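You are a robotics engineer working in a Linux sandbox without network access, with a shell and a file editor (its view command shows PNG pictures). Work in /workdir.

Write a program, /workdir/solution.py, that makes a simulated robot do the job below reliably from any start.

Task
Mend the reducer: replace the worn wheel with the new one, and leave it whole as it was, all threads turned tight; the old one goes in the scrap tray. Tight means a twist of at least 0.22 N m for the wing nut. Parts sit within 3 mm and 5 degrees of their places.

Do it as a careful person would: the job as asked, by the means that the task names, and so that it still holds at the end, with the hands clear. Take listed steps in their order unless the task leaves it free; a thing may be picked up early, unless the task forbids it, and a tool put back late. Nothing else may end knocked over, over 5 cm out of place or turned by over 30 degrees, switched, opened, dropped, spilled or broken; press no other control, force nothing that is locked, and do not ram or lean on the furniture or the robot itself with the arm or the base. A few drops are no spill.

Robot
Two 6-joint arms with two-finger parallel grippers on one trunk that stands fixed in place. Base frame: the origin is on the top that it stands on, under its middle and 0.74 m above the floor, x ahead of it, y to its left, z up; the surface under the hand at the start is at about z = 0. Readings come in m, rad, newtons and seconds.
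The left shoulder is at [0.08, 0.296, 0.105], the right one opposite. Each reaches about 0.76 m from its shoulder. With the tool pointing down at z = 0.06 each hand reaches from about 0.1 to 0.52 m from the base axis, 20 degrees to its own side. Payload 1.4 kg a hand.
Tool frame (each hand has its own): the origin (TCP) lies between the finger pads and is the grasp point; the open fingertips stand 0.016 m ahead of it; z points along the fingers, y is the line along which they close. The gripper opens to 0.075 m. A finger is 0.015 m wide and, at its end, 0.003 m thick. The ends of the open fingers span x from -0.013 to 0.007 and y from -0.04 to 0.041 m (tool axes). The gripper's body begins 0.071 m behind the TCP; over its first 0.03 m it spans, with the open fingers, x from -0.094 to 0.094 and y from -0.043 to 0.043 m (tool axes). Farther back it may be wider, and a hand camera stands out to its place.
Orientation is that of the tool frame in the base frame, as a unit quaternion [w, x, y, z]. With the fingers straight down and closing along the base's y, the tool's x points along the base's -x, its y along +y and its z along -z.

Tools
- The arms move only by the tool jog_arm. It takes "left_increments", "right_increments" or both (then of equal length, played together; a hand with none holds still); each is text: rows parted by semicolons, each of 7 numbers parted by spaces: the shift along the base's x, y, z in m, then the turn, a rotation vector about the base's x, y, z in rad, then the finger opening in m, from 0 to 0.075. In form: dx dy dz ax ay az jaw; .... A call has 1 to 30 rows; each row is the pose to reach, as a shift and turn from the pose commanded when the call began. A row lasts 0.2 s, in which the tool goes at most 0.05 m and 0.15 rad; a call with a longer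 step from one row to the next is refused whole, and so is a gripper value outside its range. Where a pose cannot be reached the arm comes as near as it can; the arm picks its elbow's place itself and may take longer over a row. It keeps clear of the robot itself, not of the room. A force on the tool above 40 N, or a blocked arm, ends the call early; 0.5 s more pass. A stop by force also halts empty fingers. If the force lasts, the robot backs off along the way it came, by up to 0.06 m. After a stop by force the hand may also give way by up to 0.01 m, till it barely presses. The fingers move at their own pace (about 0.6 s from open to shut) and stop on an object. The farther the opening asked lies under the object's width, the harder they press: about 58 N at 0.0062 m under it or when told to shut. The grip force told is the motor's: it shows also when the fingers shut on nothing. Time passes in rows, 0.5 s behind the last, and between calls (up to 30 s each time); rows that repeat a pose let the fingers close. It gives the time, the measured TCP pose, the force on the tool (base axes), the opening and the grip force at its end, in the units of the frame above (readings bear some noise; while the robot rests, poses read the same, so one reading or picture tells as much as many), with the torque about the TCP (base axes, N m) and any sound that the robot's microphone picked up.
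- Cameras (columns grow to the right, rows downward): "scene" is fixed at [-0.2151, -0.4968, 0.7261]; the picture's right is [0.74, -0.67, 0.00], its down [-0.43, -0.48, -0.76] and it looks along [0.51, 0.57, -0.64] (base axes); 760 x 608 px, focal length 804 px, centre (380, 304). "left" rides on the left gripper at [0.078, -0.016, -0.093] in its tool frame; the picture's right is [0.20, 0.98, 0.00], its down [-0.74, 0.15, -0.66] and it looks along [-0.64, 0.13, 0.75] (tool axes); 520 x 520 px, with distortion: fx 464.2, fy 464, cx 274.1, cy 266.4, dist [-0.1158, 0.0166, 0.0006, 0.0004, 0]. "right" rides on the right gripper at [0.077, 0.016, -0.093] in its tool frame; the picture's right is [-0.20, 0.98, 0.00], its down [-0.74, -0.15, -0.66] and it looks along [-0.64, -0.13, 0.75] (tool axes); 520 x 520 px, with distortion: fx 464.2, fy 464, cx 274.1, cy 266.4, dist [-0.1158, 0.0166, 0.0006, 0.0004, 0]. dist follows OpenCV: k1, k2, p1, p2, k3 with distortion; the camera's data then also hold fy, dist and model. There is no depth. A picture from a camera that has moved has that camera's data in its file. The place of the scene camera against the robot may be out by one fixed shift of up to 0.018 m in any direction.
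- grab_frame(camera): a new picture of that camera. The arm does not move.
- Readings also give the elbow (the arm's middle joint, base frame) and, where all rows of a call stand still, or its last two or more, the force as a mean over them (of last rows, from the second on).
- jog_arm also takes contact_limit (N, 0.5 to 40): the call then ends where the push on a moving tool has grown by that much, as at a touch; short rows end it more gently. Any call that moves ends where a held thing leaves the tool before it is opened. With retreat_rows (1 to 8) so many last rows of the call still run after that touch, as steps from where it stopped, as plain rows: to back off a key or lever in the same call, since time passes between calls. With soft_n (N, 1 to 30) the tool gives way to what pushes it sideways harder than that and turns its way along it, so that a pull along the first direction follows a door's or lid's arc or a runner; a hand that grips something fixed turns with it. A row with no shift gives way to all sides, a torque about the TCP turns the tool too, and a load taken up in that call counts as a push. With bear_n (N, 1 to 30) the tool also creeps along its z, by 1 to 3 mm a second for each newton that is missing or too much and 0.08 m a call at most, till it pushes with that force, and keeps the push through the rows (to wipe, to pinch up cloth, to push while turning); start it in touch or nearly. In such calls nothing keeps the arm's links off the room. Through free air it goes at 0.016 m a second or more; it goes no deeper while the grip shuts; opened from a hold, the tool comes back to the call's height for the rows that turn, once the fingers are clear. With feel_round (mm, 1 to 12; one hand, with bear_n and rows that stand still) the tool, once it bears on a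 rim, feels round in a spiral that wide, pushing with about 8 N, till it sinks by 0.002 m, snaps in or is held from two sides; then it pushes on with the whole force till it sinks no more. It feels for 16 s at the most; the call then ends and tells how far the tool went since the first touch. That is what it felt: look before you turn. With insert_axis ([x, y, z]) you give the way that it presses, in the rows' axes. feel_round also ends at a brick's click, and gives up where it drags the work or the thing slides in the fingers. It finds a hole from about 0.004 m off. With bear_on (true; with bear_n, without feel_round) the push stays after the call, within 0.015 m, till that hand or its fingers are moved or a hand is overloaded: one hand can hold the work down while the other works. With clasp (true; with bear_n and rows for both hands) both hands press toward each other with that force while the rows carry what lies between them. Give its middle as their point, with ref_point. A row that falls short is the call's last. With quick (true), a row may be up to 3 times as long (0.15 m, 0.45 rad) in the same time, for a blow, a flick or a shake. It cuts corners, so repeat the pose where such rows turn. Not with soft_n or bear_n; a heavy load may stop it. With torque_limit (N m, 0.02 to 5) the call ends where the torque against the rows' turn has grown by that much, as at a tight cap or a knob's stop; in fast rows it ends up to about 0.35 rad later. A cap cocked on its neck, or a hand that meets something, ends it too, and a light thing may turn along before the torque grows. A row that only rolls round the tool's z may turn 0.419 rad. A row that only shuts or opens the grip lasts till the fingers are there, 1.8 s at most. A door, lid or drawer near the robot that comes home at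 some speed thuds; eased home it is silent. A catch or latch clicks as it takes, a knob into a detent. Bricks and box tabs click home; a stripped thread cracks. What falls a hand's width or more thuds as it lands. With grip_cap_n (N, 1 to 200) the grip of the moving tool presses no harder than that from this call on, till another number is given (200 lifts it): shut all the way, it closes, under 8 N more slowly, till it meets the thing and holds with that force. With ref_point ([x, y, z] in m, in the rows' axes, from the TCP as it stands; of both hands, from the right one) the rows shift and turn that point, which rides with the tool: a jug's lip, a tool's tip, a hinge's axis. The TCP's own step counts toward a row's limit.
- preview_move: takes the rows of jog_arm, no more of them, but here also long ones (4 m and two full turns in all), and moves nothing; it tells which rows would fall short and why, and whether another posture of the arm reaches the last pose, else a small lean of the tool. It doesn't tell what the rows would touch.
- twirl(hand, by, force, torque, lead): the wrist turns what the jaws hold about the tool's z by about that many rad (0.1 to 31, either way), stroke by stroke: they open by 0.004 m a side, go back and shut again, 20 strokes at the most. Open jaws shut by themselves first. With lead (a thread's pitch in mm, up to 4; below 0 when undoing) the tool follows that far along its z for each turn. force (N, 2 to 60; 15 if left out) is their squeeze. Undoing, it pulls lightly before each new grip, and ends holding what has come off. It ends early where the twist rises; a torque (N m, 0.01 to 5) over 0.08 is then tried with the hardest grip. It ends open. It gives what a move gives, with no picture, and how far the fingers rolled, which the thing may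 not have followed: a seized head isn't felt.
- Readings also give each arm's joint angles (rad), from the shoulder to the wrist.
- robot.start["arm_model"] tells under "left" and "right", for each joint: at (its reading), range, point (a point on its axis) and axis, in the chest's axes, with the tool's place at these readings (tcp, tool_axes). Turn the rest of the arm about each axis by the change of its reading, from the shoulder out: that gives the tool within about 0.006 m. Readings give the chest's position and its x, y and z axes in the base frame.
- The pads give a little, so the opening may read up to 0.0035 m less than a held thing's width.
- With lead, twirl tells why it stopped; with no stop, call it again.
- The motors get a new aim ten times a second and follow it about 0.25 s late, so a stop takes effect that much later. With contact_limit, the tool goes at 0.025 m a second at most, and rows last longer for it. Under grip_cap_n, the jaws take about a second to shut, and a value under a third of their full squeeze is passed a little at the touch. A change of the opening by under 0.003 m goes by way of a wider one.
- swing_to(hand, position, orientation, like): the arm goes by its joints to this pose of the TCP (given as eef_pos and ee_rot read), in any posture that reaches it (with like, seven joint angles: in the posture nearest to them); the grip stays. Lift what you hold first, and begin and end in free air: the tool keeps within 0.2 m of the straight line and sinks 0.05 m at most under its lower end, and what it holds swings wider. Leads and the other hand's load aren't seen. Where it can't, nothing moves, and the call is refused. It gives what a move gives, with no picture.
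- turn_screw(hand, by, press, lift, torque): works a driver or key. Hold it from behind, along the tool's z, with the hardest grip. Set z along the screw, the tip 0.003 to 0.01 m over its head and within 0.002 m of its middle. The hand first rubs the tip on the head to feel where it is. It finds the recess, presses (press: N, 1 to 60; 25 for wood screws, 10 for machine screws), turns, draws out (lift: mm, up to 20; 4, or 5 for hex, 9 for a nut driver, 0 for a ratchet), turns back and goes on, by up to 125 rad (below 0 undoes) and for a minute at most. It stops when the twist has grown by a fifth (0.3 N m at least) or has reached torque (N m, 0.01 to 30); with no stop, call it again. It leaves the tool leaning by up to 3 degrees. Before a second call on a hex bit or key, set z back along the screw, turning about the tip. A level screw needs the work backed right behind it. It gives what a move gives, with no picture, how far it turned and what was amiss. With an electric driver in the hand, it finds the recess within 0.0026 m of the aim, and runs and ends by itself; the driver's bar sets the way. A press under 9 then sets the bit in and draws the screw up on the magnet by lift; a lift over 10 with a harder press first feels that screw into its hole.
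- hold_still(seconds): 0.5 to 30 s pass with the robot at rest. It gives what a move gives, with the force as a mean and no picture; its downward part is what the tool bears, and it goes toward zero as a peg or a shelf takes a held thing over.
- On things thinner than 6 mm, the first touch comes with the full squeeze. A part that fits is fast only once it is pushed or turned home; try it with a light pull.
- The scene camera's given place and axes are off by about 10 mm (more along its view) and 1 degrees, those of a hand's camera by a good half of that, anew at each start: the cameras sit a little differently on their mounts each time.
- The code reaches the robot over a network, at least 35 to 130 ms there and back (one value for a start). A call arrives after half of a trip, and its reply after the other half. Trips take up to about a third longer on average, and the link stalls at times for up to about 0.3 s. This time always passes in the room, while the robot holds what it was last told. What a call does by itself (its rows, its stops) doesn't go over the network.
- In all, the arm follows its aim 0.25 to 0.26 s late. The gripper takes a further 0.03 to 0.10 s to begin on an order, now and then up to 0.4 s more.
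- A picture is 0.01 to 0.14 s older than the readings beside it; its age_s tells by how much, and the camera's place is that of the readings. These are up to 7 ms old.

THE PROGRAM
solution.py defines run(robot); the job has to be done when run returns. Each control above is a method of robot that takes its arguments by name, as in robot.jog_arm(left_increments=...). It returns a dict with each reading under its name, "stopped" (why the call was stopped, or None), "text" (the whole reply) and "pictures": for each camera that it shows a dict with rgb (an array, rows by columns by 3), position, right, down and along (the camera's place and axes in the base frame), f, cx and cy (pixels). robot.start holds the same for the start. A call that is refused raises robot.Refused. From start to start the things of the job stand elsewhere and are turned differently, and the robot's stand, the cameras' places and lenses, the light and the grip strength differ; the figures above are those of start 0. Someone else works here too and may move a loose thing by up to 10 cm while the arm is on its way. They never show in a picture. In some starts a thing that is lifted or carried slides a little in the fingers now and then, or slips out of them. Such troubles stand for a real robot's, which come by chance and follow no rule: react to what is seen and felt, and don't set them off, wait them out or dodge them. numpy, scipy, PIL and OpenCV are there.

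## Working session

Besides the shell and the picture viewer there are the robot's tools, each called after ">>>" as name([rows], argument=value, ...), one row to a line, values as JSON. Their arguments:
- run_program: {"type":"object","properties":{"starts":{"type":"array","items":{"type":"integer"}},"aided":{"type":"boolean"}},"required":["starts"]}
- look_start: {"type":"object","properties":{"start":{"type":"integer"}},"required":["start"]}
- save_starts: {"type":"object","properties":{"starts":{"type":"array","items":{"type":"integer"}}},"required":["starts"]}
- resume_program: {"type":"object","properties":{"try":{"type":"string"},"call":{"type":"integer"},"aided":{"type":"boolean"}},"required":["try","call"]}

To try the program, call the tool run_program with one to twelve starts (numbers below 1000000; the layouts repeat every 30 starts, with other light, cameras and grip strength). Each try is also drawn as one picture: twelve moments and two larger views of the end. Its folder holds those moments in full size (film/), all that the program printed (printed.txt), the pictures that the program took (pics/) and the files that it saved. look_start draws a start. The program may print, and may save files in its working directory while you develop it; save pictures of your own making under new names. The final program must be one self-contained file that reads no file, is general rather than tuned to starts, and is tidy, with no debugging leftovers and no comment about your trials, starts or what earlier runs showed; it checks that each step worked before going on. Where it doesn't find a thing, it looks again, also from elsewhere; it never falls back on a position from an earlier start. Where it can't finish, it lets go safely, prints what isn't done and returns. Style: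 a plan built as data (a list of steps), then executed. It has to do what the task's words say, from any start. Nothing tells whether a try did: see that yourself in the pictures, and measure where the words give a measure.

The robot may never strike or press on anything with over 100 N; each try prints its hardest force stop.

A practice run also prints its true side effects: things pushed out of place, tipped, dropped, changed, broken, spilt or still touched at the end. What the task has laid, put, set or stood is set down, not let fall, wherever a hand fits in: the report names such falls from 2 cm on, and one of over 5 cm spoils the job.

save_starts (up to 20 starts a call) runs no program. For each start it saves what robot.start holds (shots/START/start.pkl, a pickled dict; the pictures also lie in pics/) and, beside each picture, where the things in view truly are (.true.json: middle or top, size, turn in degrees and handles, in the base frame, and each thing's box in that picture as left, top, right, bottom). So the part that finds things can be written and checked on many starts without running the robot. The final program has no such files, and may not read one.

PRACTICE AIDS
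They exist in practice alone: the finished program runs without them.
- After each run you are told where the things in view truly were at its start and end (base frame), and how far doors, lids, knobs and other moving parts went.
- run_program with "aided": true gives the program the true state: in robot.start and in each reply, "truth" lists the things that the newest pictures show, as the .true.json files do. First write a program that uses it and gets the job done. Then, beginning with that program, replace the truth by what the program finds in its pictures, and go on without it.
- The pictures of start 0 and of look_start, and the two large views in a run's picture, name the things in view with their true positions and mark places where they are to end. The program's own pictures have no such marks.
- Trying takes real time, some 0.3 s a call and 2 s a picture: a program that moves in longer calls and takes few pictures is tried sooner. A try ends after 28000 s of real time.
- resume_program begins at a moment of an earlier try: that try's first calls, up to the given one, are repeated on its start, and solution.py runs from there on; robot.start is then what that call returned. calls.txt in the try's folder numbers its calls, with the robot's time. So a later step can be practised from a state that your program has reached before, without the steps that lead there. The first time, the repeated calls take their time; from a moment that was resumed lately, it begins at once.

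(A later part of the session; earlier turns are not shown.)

```bash
cd /workdir && ls && ls src dev runs && wc -l src/* && cat src/a_geometry.py src/b_vision.py
```

```text
dev
layouts.txt
mk.sh
pics
runs
shots
solution.py
src
start0
dev:
bundle.py
cams.pkl
col.py
e1.py
e2.py
fing.pkl
fing0.py
fing1.py
fric.py
fric2.py
fric3.py
harness.py
hous1.py
kin.py
kin1.py
kin2.py
kp.py
lib.py
mounts.pkl
parts1.py
parts2.py
parts3.py
parts4.py
parts5.py
pnp0.py
prev.py
x.py

runs:
003_start0
004_start15
004_start23
004_start8
005_start15
005_start21
006_start15
007_start15
008_start15
009_start15
010_start15
011_start15
012_start15
013_start15
014_start15
015_start15
016_start15
017_start15
018_start15
019_start15
020_start15

src:
a_geometry.py
b_vision.py
c_shapes.py
d_chain.py
e_arm.py
  106 src/a_geometry.py
  237 src/b_vision.py
   84 src/c_shapes.py
   43 src/d_chain.py
  195 src/e_arm.py
  665 total
"""Change the worn wheel of a worm reducer.

Lengths are in millimetres and angles in radians; metres appear only in the
calls to the robot.  A pose is a 4 x 4 matrix.
"""
import itertools

import cv2
import numpy as np
from scipy.optimize import least_squares
from scipy.spatial import ConvexHull
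from scipy.spatial.transform import Rotation


# ---------------------------------------------------------------- geometry

DEG = np.pi / 180
UP = np.array([0.0, 0.0, 1.0])
DOWN = np.diag([-1.0, 1.0, -1.0])


class Trouble(Exception):
    """A step did not work."""


def rot(vector):
    return cv2.Rodrigues(np.asarray(vector, float))[0]


def rotvec(R):
    return Rotation.from_matrix(R).as_rotvec()


def rz(angle):
    return rot([0, 0, angle])


def pose(p=(0, 0, 0), R=np.eye(3)):
    T = np.eye(4)
    T[:3, :3], T[:3, 3] = R, p
    return T


def upright(x, y, z=0.0, yaw=0.0):
    return pose([x, y, z], rz(yaw))


def inv(T):
    return pose(-T[:3, :3].T @ T[:3, 3], T[:3, :3].T)


def apply(T, points):
    return np.asarray(points, float) @ T[:3, :3].T + T[:3, 3]


def gap(A, B):
    """The shift and the turn, in outer axes, that bring pose B to pose A."""
    return np.r_[A[:3, 3] - B[:3, 3], rotvec(A[:3, :3] @ B[:3, :3].T)]


def nudged(T, step):
    """Pose T after a shift and a turn about its own origin, in outer axes."""
    return pose(T[:3, 3] + step[:3], rot(step[3:]) @ T[:3, :3])


def raised(T, height):
    return pose(T[:3, 3] + height * UP, T[:3, :3])


def yaw_of(T):
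    return np.arctan2(-T[0, 1], T[1, 1])


def lean_of(T):
    return np.arccos(np.clip(T[2, 2], -1, 1))


def wrap(angle, period=2 * np.pi):
    return (angle + period / 2) % period - period / 2


def norm(vectors):
    return np.linalg.norm(vectors, axis=-1)


def unit(vectors):
    return vectors / np.maximum(norm(vectors), 1e-9)[..., None]


def ring(radius, z, at=(0, 0), count=24):
    """Points of a level circle, counterclockwise."""
    a = np.arange(count) * 2 * np.pi / count
    return np.c_[at[0] + radius * np.cos(a), at[1] + radius * np.sin(a), np.full(count, z)]


def rounded_square(half, radius, z):
    """Points of a level square with round corners, counterclockwise."""
    a = np.linspace(0, np.pi / 2, 6)
    corner = np.c_[half - radius + radius * np.cos(a), half - radius + radius * np.sin(a), np.full(6, z)]
    return np.vstack([corner @ rz(k * np.pi / 2).T for k in range(4)])


def box(xs, ys, zs):
    return np.array(list(itertools.product(xs, ys, zs)), float)


# ---------------------------------------------------------------- pictures

class Shot:
    """One picture with its lens.  `camera` is the best guess of where it was taken."""

    def __init__(self, picture):
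        self.rgb = cv2.GaussianBlur(np.asarray(picture["rgb"], np.float32), (0, 0), 0.7)
        self.K = np.array([[picture["f"], 0, picture["cx"]],
                           [0, picture.get("fy", picture["f"]), picture["cy"]], [0, 0, 1]], float)
        self.dist = np.array(picture.get("dist", np.zeros(5)), float)
        axes = np.c_[picture["right"], picture["down"], picture["along"]]
        self.camera = self.told = pose(1000 * np.array(picture["position"]),
                                       Rotation.from_matrix(axes).as_matrix())
        self.clear = np.ones(self.rgb.shape[:2], np.uint8)

    def project(self, points):
        """Pixels of points that are given in the camera's axes."""
        depth = np.maximum(points[..., 2], 1.0)
        x, y = np.clip(points[..., 0] / depth, -2, 2), np.clip(points[..., 1] / depth, -2, 2)
        k1, k2, p1, p2, k3 = self.dist
        r = x * x + y * y
        scale = 1 + r * (k1 + r * (k2 + r * k3))
        u = x * scale + 2 * p1 * x * y + p2 * (r + 2 * x * x)
        v = y * scale + 2 * p2 * x * y + p1 * (r + 2 * y * y)
        return np.stack([self.K[0, 0] * u + self.K[0, 2], self.K[1, 1] * v + self.K[1, 2]], -1)

    def pixels(self, points):
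        return self.project(apply(inv(self.camera), points))

    def on_level(self, pixels, z):
        """Where the rays through these pixels meet the level plane at height z."""
        flat = cv2.undistortPoints(np.asarray(pixels, float).reshape(-1, 1, 2), self.K, self.dist)
        rays = np.c_[flat[:, 0], np.ones(len(flat))] @ self.camera[:3, :3].T
        eye = self.camera[:3, 3]
        return eye + rays * ((z - eye[2]) / np.minimum(rays[:, 2], -1e-3))[:, None]

    def shows(self, pixels):
        """Which pixels lie in the picture and are not covered by the hand."""
        rows, columns = self.clear.shape
        u, v = np.round(pixels[..., 0]).astype(int), np.round(pixels[..., 1]).astype(int)
        inside = (u > 3) & (u < columns - 4) & (v > 3) & (v < rows - 4)
        return inside & (self.clear[np.clip(v, 0, rows - 1), np.clip(u, 0, columns - 1)] > 0)

    def cover(self, points, margin):
        """Mark what a convex body (camera's axes) hides, and so many pixels round it."""
        hull = cv2.convexHull(np.round(self.project(points)).astype(np.int32))
        cv2.fillConvexPoly(self.clear, hull, 0)
        cv2.polylines(self.clear, [hull], True, 0, 2 * margin + 1)


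def sample(image, pixels):
    grid = np.asarray(pixels, np.float32)
    return cv2.remap(image, grid.reshape(-1, grid.shape[-2], 2), None, cv2.INTER_LINEAR,
                     borderMode=cv2.BORDER_REPLICATE).reshape(grid.shape[:-1] + image.shape[2:])


class Shape:
    """The edges of a part that show in a picture, and the convex bodies that hide them."""

    def __init__(self):
        self.edges = np.zeros((0, 10))      # point, direction, side it is seen from, tag
        self.flanks = []
        self.bodies = []
        self.walls = []
        self.tag = 0

    def line(self, points, step=2.0, closed=False, seen_from=None):
        """Add a chain of edges.  seen_from: a direction, or +1 or -1 for the
        outside or inside of a level loop that runs counterclockwise."""
        points = np.asarray(points, float)
        for a, b in zip(points, np.roll(points, -1, 0) if closed else points[1:]):
            count = max(1, round(norm(b - a) / step))
            along = unit(b - a)
            side = np.zeros(3) if seen_from is None else seen_from
            if np.isscalar(side):
                side = side * np.cross(along, UP)
            middles = a + np.outer((np.arange(count) + 0.5) / count, b - a)
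            self.edges = np.vstack([self.edges, np.c_[middles, np.tile(np.r_[along, side, self.tag], (count, 1))]])
        self.tag += 1
        return self

    def circle(self, radius, z, at=(0, 0), count=24, seen_from=None):
        return self.line(ring(radius / np.cos(np.pi / count), z, at, count), 99, True, seen_from)

    def flank(self, radius, low, high, at=(0, 0), step=2.0):
        """Add the two sides of an upright cylinder."""
        self.flanks.append((radius, np.arange(low, high + 0.01, step), np.array(at, float), self.tag))
        self.tag += 1
        return self

    def body(self, *point_sets):
        points = np.vstack(point_sets)
        self.bodies.append(points)
        self.walls.append(np.unique(ConvexHull(points).equations.round(5), axis=0))
        return self

    def post(self, radius, low, high, at=(0, 0)):
        return self.body(ring(radius, low, at), ring(radius, high, at))

    def add(self, other, T):
        """Take in another shape that stands at T."""
        turned = (other.edges[:, 3:9].reshape(-1, 3) @ T[:3, :3].T).reshape(-1, 6)
        self.edges = np.vstack([self.edges, np.c_[apply(T, other.edges[:, :3]), turned, other.edges[:, 9] + 100]])
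        for points in other.bodies:
            self.body(apply(T, points))
        return self

    def hides(self, points, eye):
        """Which points have one of the bodies between themselves and the eye."""
        hidden = np.zeros(len(points), bool)
        for walls in self.walls:
            height = points @ walls[:, :3].T + walls[:, 3] + 0.25
            rate = (eye - points) @ walls[:, :3].T
            reach = -height / np.where(np.abs(rate) < 1e-9, 1e-9, rate)
            enter = np.where(rate < 0, reach, 0).max(1, initial=0)
            hidden |= enter < np.where(rate >= 0, reach, 1).min(1, initial=1)
        return hidden

    def outline(self, eye):
        """Points and directions of the edges that can be seen from the eye."""
        rows = [self.edges[np.sum((eye - self.edges[:, :3]) * self.edges[:, 6:9], 1) >= 0]]
        for radius, heights, at, tag in self.flanks:
            away = eye[:2] - at
            if norm(away) > 2 * radius:
                for side in (-1, 1):
                    a = np.arctan2(away[1], away[0]) + side * np.arccos(radius / norm(away))
                    x, y = at + radius * np.array([np.cos(a), np.sin(a)])
                    rows.append([[x, y, z, 0, 0, 1, 0, 0, 0, tag] for z in heights])
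        rows = np.vstack(rows)
        return rows[~self.hides(rows[:, :3], eye)]


def traced(shot, shape, T, others=()):
    """Visible edge points of a shape at pose T (camera's axes), their pixels and normals.
    others: (shape, pose in the camera's axes) of things that may hide it."""
    rows = shape.outline(inv(T)[:3, 3])
    seen = apply(T, rows[:, :3])
    pixels = shot.project(seen)
    keep = shot.shows(pixels) & (seen[:, 2] > 10)
    for other, place in others:
        keep &= ~other.hides(apply(inv(place), seen), inv(place)[:3, 3])
    rows, pixels = rows[keep], pixels[keep]
    along = unit(shot.project(apply(T, rows[:, :3] + 0.1 * rows[:, 3:6])) - pixels)
    return rows, pixels, np.c_[-along[:, 1], along[:, 0]]


def nearest_edges(shot, pixels, normals, reach):
    """Offset along each normal to the likeliest colour edge, and a weight for its strength."""
    offsets = np.arange(-reach - 1.5, reach + 1.6, 0.5)
    colours = sample(shot.rgb, pixels[:, None] + offsets[:, None] * normals[:, None])
    slope = norm(colours[:, 4:] - colours[:, :-4]) / 2
    light = (colours[:, 3:-3].mean(2) + 40) / 120
    before, middle, after = slope[:, :-2], slope[:, 1:-1], slope[:, 2:]
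    strength = np.where((middle >= before) & (middle > after), np.maximum(middle / light - 2.0, 0), 0)
    strength = strength / (strength + 8)
    places = offsets[3:-3] + 0.25 * (after - before) / np.maximum(2 * middle - before - after, 1e-3)
    best = np.argmax(strength * np.exp(-(offsets[3:-3] / reach) ** 2), 1)
    index = np.arange(len(pixels))
    return np.clip(places[index, best], -reach, reach), strength[index, best]


class Fit:
    """Parameters that lay the edges of shapes on the edges in pictures.

    sights(x) lists (shot, shape, pose in that camera's axes, hiding things).
    The parameters start at zero, with the standard deviations `spread`.
    """

    def __init__(self, sights, spread, reaches=(8, 5, 3, 2, 2), start=None):
        spread = np.asarray(spread, float)
        x = np.zeros(len(spread)) if start is None else np.asarray(start) / spread
        self.score = self.count = 0
        self.information = np.zeros((len(x), len(x)))
        self.detail = []
        for reach in reaches:
            moved = [sights((x + 1e-3 * e) * spread) for e in np.eye(len(x))]
            found = []
            self.detail = []
            for k, (shot, shape, T, others) in enumerate(sights(x * spread)):
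                rows, pixels, normals = traced(shot, shape, T, others)
                if len(rows):
                    rates = [np.sum((shot.project(apply(m[k][2], rows[:, :3])) - pixels) * normals, 1) / 1e-3
                             for m in moved]
                    found.append(np.c_[(*nearest_edges(shot, pixels, normals, reach), *rates)])
                    self.detail.append((shot, rows, pixels, normals, found[-1][:, 0], found[-1][:, 1]))
            if not found:
                self.score = self.count = 0
                break
            found = np.vstack(found)
            offset, strength, J = found[:, 0], found[:, 1], found[:, 2:]
            step = np.zeros(len(x))
            for width in (1.0, 0.7, 0.5, 0.4, 0.4):
                weight = strength / (1 + ((offset - J @ step) / (width * reach)) ** 2) ** 2
                H = J.T @ (J * weight[:, None]) * 2 / reach
                step = np.linalg.solve(H + np.eye(len(x)), J.T @ (weight * offset) * 2 / reach - x)
            x = x + step
            self.count = len(offset)
            self.score = np.mean(np.minimum(2 * strength, 1) * np.exp(-((offset - J @ step) / 1.2) ** 2))
            self.information = H / np.outer(spread, spread)
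        self.x = x * spread
        self.doubt = np.sqrt(np.diag(np.linalg.inv(self.information + np.diag(spread ** -2.0))))


def slide(shot, pixel_sets, reach):
    """Slide outlines (pixels, normals) over the picture, by up to `reach` pixels.
    Gives (score, index of the outline, shift) for each, the best first."""
    if not hasattr(shot, "responses"):
        small = cv2.resize(shot.rgb, None, fx=0.5, fy=0.5, interpolation=cv2.INTER_AREA)
        dx, dy = (cv2.Sobel(small, cv2.CV_32F, *order) / 8 for order in ((1, 0), (0, 1)))
        light = (small.mean(2) + 40) / 120
        whole = np.sum(dx * dx + dy * dy, 2)
        strength = whole / (whole + (9 * light) ** 2) * shot.clear[::2, ::2][:len(small), :small.shape[1]]
        shot.responses = []
        for a in np.arange(12) * np.pi / 12:
            share = np.sum((dx * np.cos(a) + dy * np.sin(a)) ** 2, 2) / (whole + 1e-6)
            spread = cv2.dilate((strength * share ** 6).astype(np.float32), np.ones((2, 2)))
            shot.responses.append(cv2.GaussianBlur(spread, (0, 0), 0.9))
    half, results = int(reach / 2), []
    padded = [np.pad(r, half + 1) for r in shot.responses]
    most = max(len(pixels) for pixels, _ in pixel_sets)
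    for index, (pixels, normals) in enumerate(pixel_sets):
        total = np.zeros((2 * half + 1, 2 * half + 1), np.float32)
        bins = np.round(np.arctan2(normals[:, 1], normals[:, 0]) * 12 / np.pi).astype(int) % 12
        for (u, v), b in zip(np.round(pixels / 2 + 0.25).astype(int) + 1, bins):
            total += padded[b][v:v + 2 * half + 1, u:u + 2 * half + 1]
        v, u = np.unravel_index(np.argmax(total), total.shape)
        results.append((total[v, u] / max(len(pixels), 0.7 * most, 1), index, 2.0 * np.array([u - half, v - half])))
    return sorted(results, key=lambda result: -result[0])


def swung(shot, T, centre, shift):
    """Pose T (camera's axes) turned about the camera so that `centre` moves by `shift` pixels."""
    before = apply(T, centre)
    flat = cv2.undistortPoints((shot.project(before) + shift).reshape(1, 1, 2), shot.K, shot.dist)
    return pose(R=rot(np.cross(unit(before), unit(np.r_[flat[0, 0], 1])))) @ T
```

```bash
cd /workdir && cat src/c_shapes.py src/d_chain.py src/e_arm.py
```

```text
# ---------------------------------------------------------------- the hand and the parts

TIP = 14.5              # the fingertips, ahead of the TCP


def finger_shape(jaw):
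    """Both fingers in the tool's axes."""
    shape = Shape()
    for side in (-1, 1):
        def placed(points):
            return (np.array(points, float) + [0, jaw / 2, 0]) * [1, side, 1]
        shape.line(placed([(5.72, 2.95, 13.4), (5.78, 7.59, -12.7), (5.97, 20.9, -45)]), 1.7)
        shape.line(placed([(5.72, 0.6, 14.4), (5.72, 2.2, 14.4)]), 0.4)
        shape.line(placed([(4.7, 0.08, 14.6), (-5.5, 0.08, 14.6)]), 1, seen_from=[0, -side, 0])
        shape.line(placed([(-5.5, 0.08, 14.6), (-18.6, 0.11, 0), (-54.85, 2.6, -40)]), 3, seen_from=[0, -side, 0])
        knee = box((-30, 5.8), (0, 7.6), [-12.7])
        shape.body(placed(box((-5.5, 5.7), (0, 3), [TIP])), placed(knee))
        shape.body(placed(knee), placed(box((-70, 6), (2, 27), [-58])))
    return shape


STUDS = [(-40, 40), (40, -40)]
DOWELS = [(-40, -40), (40, 40)]


def housing_shape():
    """The open reducer; its origin is on the table under the shaft."""
    shape = Shape().line(rounded_square(51.13, 10.2, 52), 3, True).circle(33.88, 52, count=64)
    shape.circle(6, 90.2, seen_from=1).circle(7.5, 88.6, seen_from=-1)
    shape.line([(-52.3, -22.2, 10.15), (-52.3, 22.2, 10.15), (-52.3, 22.2, 42.8), (-52.3, -22.2, 42.8)],
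               3, True, [-1, 0, -0.2])
    shape.post(7.5, 20, 88.7).body(rounded_square(51.5, 10, 0), rounded_square(51.5, 10, 51))
    return shape.body(box((17, 66), (-76, -50), (0, 48)))


def cover_shape(holes=True):
    shape = Shape().line(rounded_square(51.95, 11, 10), 3, True).circle(12.87, 26, count=32).circle(9.45, 26)
    shape.circle(19, 25.15, seen_from=1).circle(18.87, 10, seen_from=1)
    for at in (STUDS + DOWELS) * holes:
        shape.circle(3.3, 9.65, at, 16)
    return shape.post(19, 10, 25).body(rounded_square(51.9, 10.2, 3), rounded_square(51.9, 10.2, 9))


def closed_shape():
    """The reducer with its cover on."""
    shape = housing_shape().add(cover_shape(holes=False), upright(0, 0, 48))
    for at in DOWELS:
        shape.circle(2, 57.25, at, 12)
    for at in STUDS:
        shape.post(7, 58, 69, at)
    return shape


def wheel_shape(root, crest):
    """A wheel with its keyway along x; root and crest are half the width of a tooth."""
    shape = Shape().circle(15, 30.93, count=48, seen_from=1).circle(14.15, 32, count=48, seen_from=-1)
    shape.line(ring(7.98, 31.87, count=36)[2:-1], 9, seen_from=1).line(ring(7.69, 31.17, count=36)[2:-1], 9, seen_from=-1)
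    shape.line([(8.4, -2.28, 32), (10, -2.28, 32), (10, 2.28, 32), (8.4, 2.28, 32)], 0.45)
    for k in range(30):
        for side in (-1, 1):
            shape.line(np.array([(28, side * root, 16.6), (30.6, side * crest, 16.6)]) @ rz((12 * k - 0.4) * DEG).T, 1.3)
    return shape.post(14.5, 16, 31).post(27, 0, 16)


def spacer_shape():
    shape = Shape().circle(11, 11.55, count=40, seen_from=1).circle(10.68, 12, count=40, seen_from=-1)
    shape.circle(7.88, 11.5, count=32, seen_from=1).circle(7.7, 11.22, count=32, seen_from=-1)
    return shape.circle(11, 0.5, seen_from=1).post(10.8, 0, 11)


def nut_shape():
    """A wing nut with its wings along x."""
    shape = Shape().circle(7, 11.1, count=32, seen_from=1).circle(6.12, 12.3, count=32, seen_from=-1)
    shape.circle(3.5, 11.86, count=20).circle(6.9, 0.2, seen_from=1)
    wing = [(6, 4), (12.5, 7), (17.8, 15), (16.3, 20.8), (12.2, 21.3), (5.3, 12)]
    for end in (-1, 1):
        top = np.array([(11.95, -1.78, 21.56), (16.86, -1.78, 21.09), (16.86, 1.78, 21.09), (11.95, 1.78, 21.56)])
        shape.line(top * [end, 1, 1], 1, True)
        for side in (-1.6, 1.6):
            shape.line([(5.25 * end, side, 13.5), (11.95 * end, side, 21.56)], 1.5)
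        shape.body([(x * end, y, z) for x, z in wing for y in (-1.4, 1.4)])
    return shape.post(6.8, 0, 10.3)


# ---------------------------------------------------------------- the arms

JOINTS = [0, 1, 3, 4, 5, 6]


class Chain:
    """The kinematics of one arm, as the robot tells them."""

    def __init__(self, start, side):
        model = start["arm_model"][side]
        chest = np.array(start["chest position"])
        self.at = np.array(model["at"])[JOINTS]
        self.range = np.array(model["range"])[JOINTS]
        self.points = 1000 * (np.array(model["point"])[JOINTS] + chest)
        self.axes = unit(np.array(model["axis"])[JOINTS])
        axes = Rotation.from_matrix(np.transpose(model["tool_axes"])).as_matrix()
        self.tool = pose(1000 * (model["tcp"] + chest), axes)

    def forward(self, q):
        """The tool's pose, and a point and the direction of each joint's axis."""
        T, points, axes = np.eye(4), [], []
        for point, axis, angle in zip(self.points, self.axes, q - self.at):
            points.append(apply(T, point))
            axes.append(T[:3, :3] @ axis)
            R = rot(axis * angle)
            T = T @ pose(point - R @ point, R)
        return T @ self.tool, np.array(points), np.array(axes)

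    def solve(self, T, q):
        """Joint angles near q that bring the tool to T, or None."""
        q = np.array(q, float)
        scale = np.r_[np.full(3, 0.003), np.ones(3)]
        for _ in range(25):
            tool, points, axes = self.forward(q)
            error = gap(T, tool) * scale
            if np.abs(error).max() < 1e-5:
                return q
            J = (np.c_[np.cross(axes, tool[:3, 3] - points), axes] * scale).T
            step = np.linalg.solve(J.T @ J + 1e-5 * np.eye(6), J.T @ error)
            q += step / max(1, np.abs(step).max() / 0.5)
        return None


METRES = np.array([1e-3, 1e-3, 1e-3, 1, 1, 1, 1e-3])
FRICTION = 1e-3 * np.array([5.5, 10, 10, 6.5, 7, 6.5])      # how far each joint trails its aim
PLAY = DEG * np.array([0.15, 0.04, 0.02, 0.04, 0.03, 0.04])   # how far each link trails its motor
PLAY_SPREAD = DEG * np.array([0.12, 0.07, 0.07, 0.1, 0.1, 0.1])
ERROR_SPREAD = np.r_[DEG * np.array([1, 0.7, 1, 3, 3, 4]), 20, 20, 5, DEG * np.array([0.6, 1.2, 3]), PLAY_SPREAD]


class Arm:
    """One arm.  It learns from pictures where its tool truly is: `errors` holds the offsets
    of its joints, the shift and turn of its foot, and the present play of its joints."""

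    def __init__(self, robot, side):
        self.robot, self.side = robot, side
        self.chain = Chain(robot.start, side)
        self.foot = self.chain.points[0, :2]
        self.errors = np.zeros(18)
        self.doubt = np.diag(ERROR_SPREAD ** 2)
        self.q = self.chain.at
        self.note(robot.start)
        self.mount = inv(self.read) @ Shot(robot.start["pictures"][side]).told
        self.aim, self.jaw = self.read, self.width
        self.droop, self.learning = np.zeros(6), 0.6

    def note(self, reply):
        """Take in the readings of a reply."""
        def reading(name):
            return np.array(reply[f"{self.side}_{name}"], float)
        self.reply = reply
        self.read = pose(1000 * reading("eef_pos"), Rotation.from_quat(np.roll(reading("ee_rot"), -1)).as_matrix())
        self.width, self.squeeze = 1000 * float(reading("grip_width")), float(reading("grasp_force"))
        self.force, self.moment = reading("force"), reading("moment")
        told = reading("joint angles")[JOINTS]
        q = self.chain.solve(self.read, told)
        q = told if q is None else q
        self.moved, self.q = q - self.q, q
        kept = np.r_[np.ones(12), 0.95 * np.exp(-np.abs(self.moved) / 0.015)]
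        self.errors = kept * self.errors - np.r_[np.zeros(12), (1 - kept[12:]) * PLAY * np.tanh(self.moved / 0.004)]
        drift = np.r_[np.full(6, (0.03 * DEG) ** 2 * norm(self.moved[:5])), np.zeros(6)]
        self.doubt = self.doubt * np.outer(kept, kept) + np.diag(np.r_[drift, (1 - kept[12:] ** 2) * PLAY_SPREAD ** 2])

    def tool_at(self, q, errors):
        foot = upright(*self.foot)
        return nudged(foot, errors[6:12]) @ inv(foot) @ self.chain.forward(q + errors[:6] + errors[12:])[0]

    @property
    def tool(self):
        return self.tool_at(self.q, self.errors)

    def joints_for(self, T, margin=0.02):
        """The readings at which the tool is truly at T, or None if it is out of reach."""
        foot = upright(*self.foot)
        target = foot @ inv(nudged(foot, self.errors[6:12])) @ T
        away = target[:2, 3] - self.foot
        bearing = np.arctan2(away[1], away[0])
        first, last = self.chain.axes[0, 2], self.chain.axes[5, 2]
        guess = [first * bearing, 0.2, 1.7, 1.2, 1.57, last * wrap(yaw_of(target) - bearing)]
        q = self.chain.solve(target, guess)
        if q is None:
            return None
        q = q - self.errors[:6] - self.errors[12:]
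        inside = np.all(q > self.chain.range[:, 0] + margin) and np.all(q < self.chain.range[:, 1] - margin)
        return q if inside else None

    def send(self, rows, **options):
        """Play a list of commanded poses, each with its opening."""
        text = "; ".join(" ".join(f"{value:.6f}" for value in np.r_[gap(aim, self.aim), jaw] * METRES)
                         for aim, jaw in rows)
        self.note(self.robot.jog_arm(**{f"{self.side}_increments": text}, **options))
        self.aim, self.jaw = rows[-1]
        if self.reply["stopped"] or "out of reach" in self.reply["text"] or "bear_n" in options:
            self.lose_aim()
        return self.reply

    def lose_aim(self):
        self.aim, self.learning = self.chain.forward(self.q + self.droop)[0], 0.7

    def drive(self, path, pace=35.0, free=True, **options):
        """Follow joint waypoints, aiming past each by what friction holds back.
        A plain number in the path is a new opening for the fingers."""
        start = self.chain.solve(self.aim, self.q)
        aim, jaw, before, q, rows = self.q if start is None else start, self.jaw, self.q, self.q, []
        wind, swing = aim - q - self.droop, 0.42 if options.get("quick") else 0.14
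        for goal in path:
            if np.isscalar(goal):
                rows += rows[-1:] + [(self.chain.forward(aim)[0], goal)]
                jaw = goal
                continue
            wind = wind + (FRICTION * np.sign(goal - q) - wind) * (1 - np.exp(-np.abs(goal - q) / 0.004))
            end = np.clip(goal + self.droop + wind, self.chain.range[:, 0] + 0.013, self.chain.range[:, 1] - 0.013)
            way = [self.chain.forward(aim + share * (end - aim))[0] for share in np.linspace(0, 1, 9)]
            steps = np.array([gap(b, a) for a, b in zip(way, way[1:])])
            count = int(np.ceil(8 * max(norm(steps[:, :3]).max() / pace, norm(steps[:, 3:]).max() / swing, 0.01)))
            rows += [(self.chain.forward(aim + (end - aim) * (k + 1) / count)[0], jaw) for k in range(count)]
            aim, before, q = end, q, goal
        for k in range(0, len(rows), 30):
            if self.send(rows[k:k + 30], **options)["stopped"]:
                return False
        if free and self.aim is rows[-1][0]:
            moved = self.q - before
            sure = 1 - np.exp(-(moved / 0.01) ** 2)
            self.droop += self.learning * sure * (aim - self.q - FRICTION * np.sign(moved) - self.droop)
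            self.learning = max(0.2, self.learning * (1 - 0.35 * sure[1:3].mean()))
        return True

    def go(self, *poses, within=None, tries=8, **options):
        """Take the tool through these true poses; with `within`, correct it till it is that near the last."""
        path = [T if np.isscalar(T) else self.joints_for(T) for T in poses]
        if any(q is None for q in path):
            raise Trouble(f"the {self.side} arm cannot reach a pose")
        if not self.drive(path, **options):
            raise Trouble(f"the {self.side} arm was stopped: {self.reply['stopped']}")
        for attempt in range(tries if within else 0):
            if self.miss(poses[-1]) < within * (1 + 0.1 * attempt):
                break
            self.go(poses[-1])

    def miss(self, T):
        error = gap(T, self.tool)
        return max(norm(error[:2]), 0.6 * abs(error[2]), 50 * norm(error[3:]))

    def grip(self, jaw, force=200):
        self.send([(self.aim, jaw)], grip_cap_n=force)

    def snap(self):
        """A picture from the hand's camera, with the fingers marked."""
        shot = Shot(self.robot.grab_frame(camera=self.side)["pictures"][self.side])
        shot.camera, shot.width = self.tool @ self.mount, self.width
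        for body in finger_shape(self.width).bodies:
            shot.cover(apply(inv(self.mount), body), 3)
        shot.clear[465:] = 0
        return shot

    def find_mount(self):
        """Measure where the camera sits on the hand, from the fingers at three openings."""
        views = []
        for jaw in (75, 30, 55):
            self.grip(jaw)
            shot = self.snap()
            shot.clear[:465] = 1
            views.append((shot, finger_shape(self.width)))
        (shot, shape), told = views[0], self.mount
        guesses = [raised(inv(told), depth) for depth in np.arange(-16, 17, 2.0)]
        fits = []
        for _, k, shift in slide(shot, [traced(shot, shape, T)[1:] for T in guesses], 64)[:3]:
            seen = nudged(guesses[k], np.r_[shift * guesses[k][2, 3] / shot.K[0, 0], 0, 0, 0, 0])
            fits.append(Fit(lambda x: [(s, fingers, inv(nudged(told, x)), ()) for s, fingers in views],
                            [5, 5, 5] + [0.3 * DEG] * 3, (12, 8, 5, 3, 2, 2), gap(inv(seen), told)))
        best = max(fits, key=lambda fit: fit.score)
        trace("mount", best, best.x[:3])
        if best.score > 0.6:
            self.mount = nudged(told, best.x)
        return best.score > 0.6

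    def sight(self, shot, shape, T, others=(), search=0):
        """Correct the arm's errors by a picture of a shape that is known to stand at T."""
        def seen(errors):
            return inv(self.tool_at(self.q, errors) @ self.mount) @ T
        centre = pose([0, 0, 55])
        expected = seen(self.errors) @ centre
        J = np.transpose([gap(inv(expected) @ seen(self.errors + 1e-5 * e) @ centre, np.eye(4)) / 1e-5
                          for e in np.eye(18)])
        floor = np.diag(np.r_[0.08, 0.08, 0.15, np.full(3, 0.08 * DEG)] ** 2)
        root = np.linalg.cholesky(4 * J @ self.doubt @ J.T + 9 * floor)

        def sights(x):
            return [(shot, shape, expected @ nudged(np.eye(4), root @ x) @ inv(centre), others)]
        if search:
            guesses = [raised(seen(self.errors), depth) @ upright(0, 0, 0, turn * DEG)
                       for turn in range(-12, 13, 3) for depth in (-14, 0, 14)]
            starts = [gap(inv(expected) @ swung(shot, guesses[k], centre[:3, 3], shift) @ centre, np.eye(4))
                      for _, k, shift in slide(shot, [traced(shot, shape, G, others)[1:] for G in guesses], search)[:3]]
            fit = max((Fit(sights, np.ones(6), (12, 8, 6, 4, 3, 2, 2), np.linalg.solve(root, start))
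                       for start in starts), key=lambda fit: fit.score)
        else:
            fit = Fit(sights, np.ones(6))
        good = fit.score > 0.55 and fit.count > 25
        trace("sight", fit, (root @ fit.x) * [1, 1, 1, 57, 57, 57])
        if good:
            noise = root @ np.linalg.inv(fit.information / 2 + 1e-3 * np.eye(6)) @ root.T + floor
            gain = self.doubt @ J.T @ np.linalg.inv(J @ self.doubt @ J.T + noise)
            measured, prior = expected @ nudged(np.eye(4), root @ fit.x), self.errors
            for _ in range(4):
                left = gap(inv(seen(self.errors) @ centre) @ measured, np.eye(4))
                self.errors = prior + gain @ (left + J @ (self.errors - prior))
            self.doubt = (np.eye(18) - gain @ J) @ self.doubt
            self.doubt = (self.doubt + self.doubt.T) / 2
            shot.camera = self.tool @ self.mount
        return good


def hand_pose(x, y, z, yaw, lean=0.0):
    """The tool pointing down, its camera looking along `yaw`; with `lean`, the fingers tip that way."""
    return pose([x, y, z], rz(yaw) @ rot([0, -lean, 0]) @ DOWN)
```

```bash
cd /workdir && cat mk.sh dev/harness.py dev/x.py dev/lib.py dev/col.py
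```

```text
#!/bin/bash
cd /workdir; cat src/*.py dev/harness.py "$@" > solution.py
import pickle, os, time, traceback
np.set_printoptions(precision=2,suppress=True,linewidth=200)
class Rec:
    def __init__(s,robot,n=0): s.r=robot; s.start=robot.start; s.Refused=robot.Refused; s.n=n; s.truth=robot.start.get('truth')
    def __getattr__(s,name):
        if name.startswith('__'): raise AttributeError(name)
        def f(**kw):
            try: r=getattr(s.r,name)(**kw)
            finally: s.n+=1
            if 'truth' in r: s.truth=r['truth']
            x=[l for l in r['text'].split('\n') if not l.startswith(('t:','left_','right_','chest','taken')) and 'joints allow' not in l and not l.startswith('stops so far')]
            if x or r['stopped']: print(f'  [{s.n}] {name}:',' / '.join(x)[:400])
            return r
        return f
REC=[None]; K=[0]
def trace(name,fit=None,*a):
    n=REC[0].n
    if isinstance(fit,Fit):
        print(f'[{n}]',name,'score %.2f n %d'%(fit.score,fit.count),*a)
        if fit.detail:
            shot=fit.detail[-1][0]; im=cv2.resize((255*(shot.rgb/255)**0.75).astype('uint8'),None,fx=2,fy=2,interpolation=cv2.INTER_CUBIC)
            for s,rows,px,nm,off,st in fit.detail:
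                if s is shot:
                    for p,o,w in zip(px,off,st): cv2.circle(im,(int((p[0]*2+.5)*16),int((p[1]*2+.5)*16)),20,(0,255,0) if abs(o)<1 and w>0.15 else (255,0,0),-1,cv2.LINE_AA,4)
            K[0]+=1; cv2.imwrite(f'fit_{n:04d}_{K[0]%100:02d}_{name.split()[0]}.jpg',im[...,::-1],[cv2.IMWRITE_JPEG_QUALITY,85])
    else: print(f'[{n}]',name,*([] if fit is None else [fit]),*a)
_snap=Arm.snap
def snap(s,*a,**k):
    shot=_snap(s,*a,**k); shot.n=REC[0].n; shot.mount=s.mount; shot.truth=REC[0].truth; shot.q=s.q; shot.side=s.side; SHOTS.append(shot); flush(3); return shot
Arm.snap=snap; SHOTS=[]
_init=Shot.__init__
def init(s,p): _init(s,p); s.picture=p
Shot.__init__=init
def flush(keep=0):
    while len(SHOTS)>keep:
        s=SHOTS.pop(0); d={k:v for k,v in s.__dict__.items() if k not in('rgb','responses','clear','picture')}
        d['picture']={**s.picture,'rgb':cv2.imencode('.png',np.asarray(s.picture['rgb']))[1]}; d['clear']=cv2.imencode('.png',s.clear)[1]
        with open('shots.pkl','ab') as f: pickle.dump(d,f)
def truth(name): return [t for t in REC[0].truth if t['name']==name and 'centre' in t]
def tr(name): return [(np.array(t['centre'])*1000,t['yaw'],t['tilt']) for t in truth(name)]
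def state(a): T=a.tool; return '%s yaw %.1f w %.1f sq %.0f F %s M %s t %.0f'%(T[:3,3],yaw_of(T)/DEG,a.width,a.squeeze,a.force,a.moment,a.reply['t'])
class P(pickle.Pickler):
    def persistent_id(s,o): return 'robot' if isinstance(o,Rec) else ('cls',o.__name__) if isinstance(o,type) and globals().get(o.__name__) is o and o.__module__==__name__ else None
class U(pickle.Unpickler):
    def persistent_load(s,i): return REC[0] if i=='robot' else globals()[i[1]]
def save(obj,label=''):
    with open(f'ck_{REC[0].n}.pkl','wb') as f: P(f).dump(obj)
    print(f'== checkpoint {REC[0].n}',label)
def load(run,n): REC[0].n=n; return U(open(f'/workdir/runs/{run}/ck_{n}.pkl','rb')).load()
def run(robot):
    REC[0]=Rec(robot)
    try: main(REC[0])
    except Exception: print(traceback.format_exc())
    finally: flush()
HS=housing_shape(); CL=closed_shape()
def fitpart(shot,shape,T,cz,sp,name):
    C=pose([0,0,cz]); E=T@C
    f=Fit(lambda x:[(shot,shape,inv(shot.camera)@nudged(E,x)@inv(C),())],np.array(sp)*[1,1,1,DEG,DEG,DEG],(6,4,3,2,2))
    trace(name,f,f.x/[1,1,1,DEG,DEG,DEG]); return nudged(E,f.x)@inv(C)
def TT(name,i=0):
    t=truth(name)[i]; c=np.array(t['centre'])*1000
    return upright(c[0],c[1],c[2]-500*t['size'][2],t['yaw']*DEG)
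def pick(a,shape,T,cz,gz,w,op,jaw):
    x,y=T[:2,3]; t=a.tool
    a.go(hand_pose(t[0,3],t[1,3],120,yaw_of(t)),float(op),hand_pose(x,y,120,w),hand_pose(x,y,gz+30,w))
    T=fitpart(a.snap(),shape,T,cz,(2,2,.5,.2,.2,3),'table')
    a.go(hand_pose(*T[:2,3],T[2,3]+gz,w),within=.6)
    a.go(float(jaw)); held=inv(a.tool)@T; print(state(a)); return held
def inhand(a,shape,held,cz):
    s=a.snap(); return s,inv(a.tool)@fitpart(s,shape,a.tool@held,cz,(1,1,1,1,1,2),'hand')
def pst(a,held): T=a.tool@held; return 'part %s yaw %.1f lean %.1f F %s M %s'%(T[:3,3],yaw_of(T)/DEG,lean_of(T)/DEG,a.force,a.moment)
import glob,pickle,sys,os
for _f in sorted(glob.glob('/workdir/src/*.py')): exec(compile(open(_f).read(),_f,'exec'))
from PIL import Image
np.set_printoptions(precision=2,suppress=True,linewidth=200)
def overlay(details,crop=None,scale=2,size=None):
    shot=details[0][0]
    if crop is None:
        P=np.vstack([d[2] for d in details]); c=(P.min(0)+P.max(0))/2; h=(P.max(0)-P.min(0)).max()/2+15; crop=(c[0]-h,c[1]-h,2*h)
    if size: scale=size/crop[2]
    n=int(round(crop[2]*scale))
    M=np.array([[scale,0,-crop[0]*scale],[0,scale,-crop[1]*scale]],float)
    im=cv2.warpAffine((255*(shot.rgb/255)**0.75).astype('uint8'),M,(n,n),flags=cv2.INTER_CUBIC)
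    for _,rows,px,nm,off,st in details:
        for p,o,s in zip(px,off,st):
            q=(p-crop[:2])*scale
            cv2.circle(im,(int(q[0]*16),int(q[1]*16)),20,(0,255,0) if abs(o)<1 and s>0.15 else (255,0,0),-1,cv2.LINE_AA,4)
    return im
def sheet(ims,cols,name='pics/a.png'):
    h,w=ims[0].shape[:2]; W=Image.new('RGB',(cols*w,h*((len(ims)+cols-1)//cols)))
    for i,m in enumerate(ims): W.paste(Image.fromarray(np.asarray(m,'uint8')),((i%cols)*w,(i//cols)*h))
    W.save(name)
def rpose(r,h):
    w,x,y,z=r[h+'_ee_rot']
    return pose(1000*np.array(r[h+'_eef_pos']),Rotation.from_quat([x,y,z,w]).as_matrix())
def trace(*a): pass
def shots(run,only=None):
    out={}
    with open(f'/workdir/runs/{run}/shots.pkl','rb') as f:
        while True:
            try: d=pickle.load(f)
            except EOFError: return out
            if only is not None and d['n'] not in only: continue
            d['picture']['rgb']=cv2.imdecode(d['picture']['rgb'],-1); d['clear']=cv2.imdecode(d['clear'],-1)
            s=Shot(d['picture']); s.__dict__.update(d); out[d['n']]=s
def bright(s,crop=None,size=None):
    im=(255*(s.picture['rgb']/255)**0.75).astype('uint8')
    if crop: im=im[crop[1]:crop[1]+crop[2],crop[0]:crop[0]+crop[2]]
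    return cv2.resize(im,(size,size),interpolation=cv2.INTER_CUBIC) if size else im
exec(open('dev/lib.py').read())
def masks(s):
    h,sa,v=cv2.split(cv2.cvtColor(cv2.GaussianBlur(s.rgb,(0,0),1.0),cv2.COLOR_RGB2HSV))
    def band(c,w,m): return (np.abs(wrap(h-c,360))<w)&(sa>m)&(v>12)
    return dict(green=band(140,45,.09),blue=band(228,24,.35),red=band(2,14,.38),gold=band(40,16,.38))
ims=[]
for k in map(int,sys.argv[2:]):
    st=pickle.load(open(f'shots/{k}/start.pkl','rb')); s=Shot(st['pictures'][sys.argv[1]]); m=masks(s)
    im=np.repeat(s.rgb.mean(2,keepdims=True),3,2)
    for n,c in dict(green=(0,160,0),blue=(0,0,255),red=(255,0,0),gold=(255,220,0)).items(): im[m[n]]=c
    ims.append(cv2.resize(im,(400,320),interpolation=cv2.INTER_AREA))
sheet(ims,4)
```

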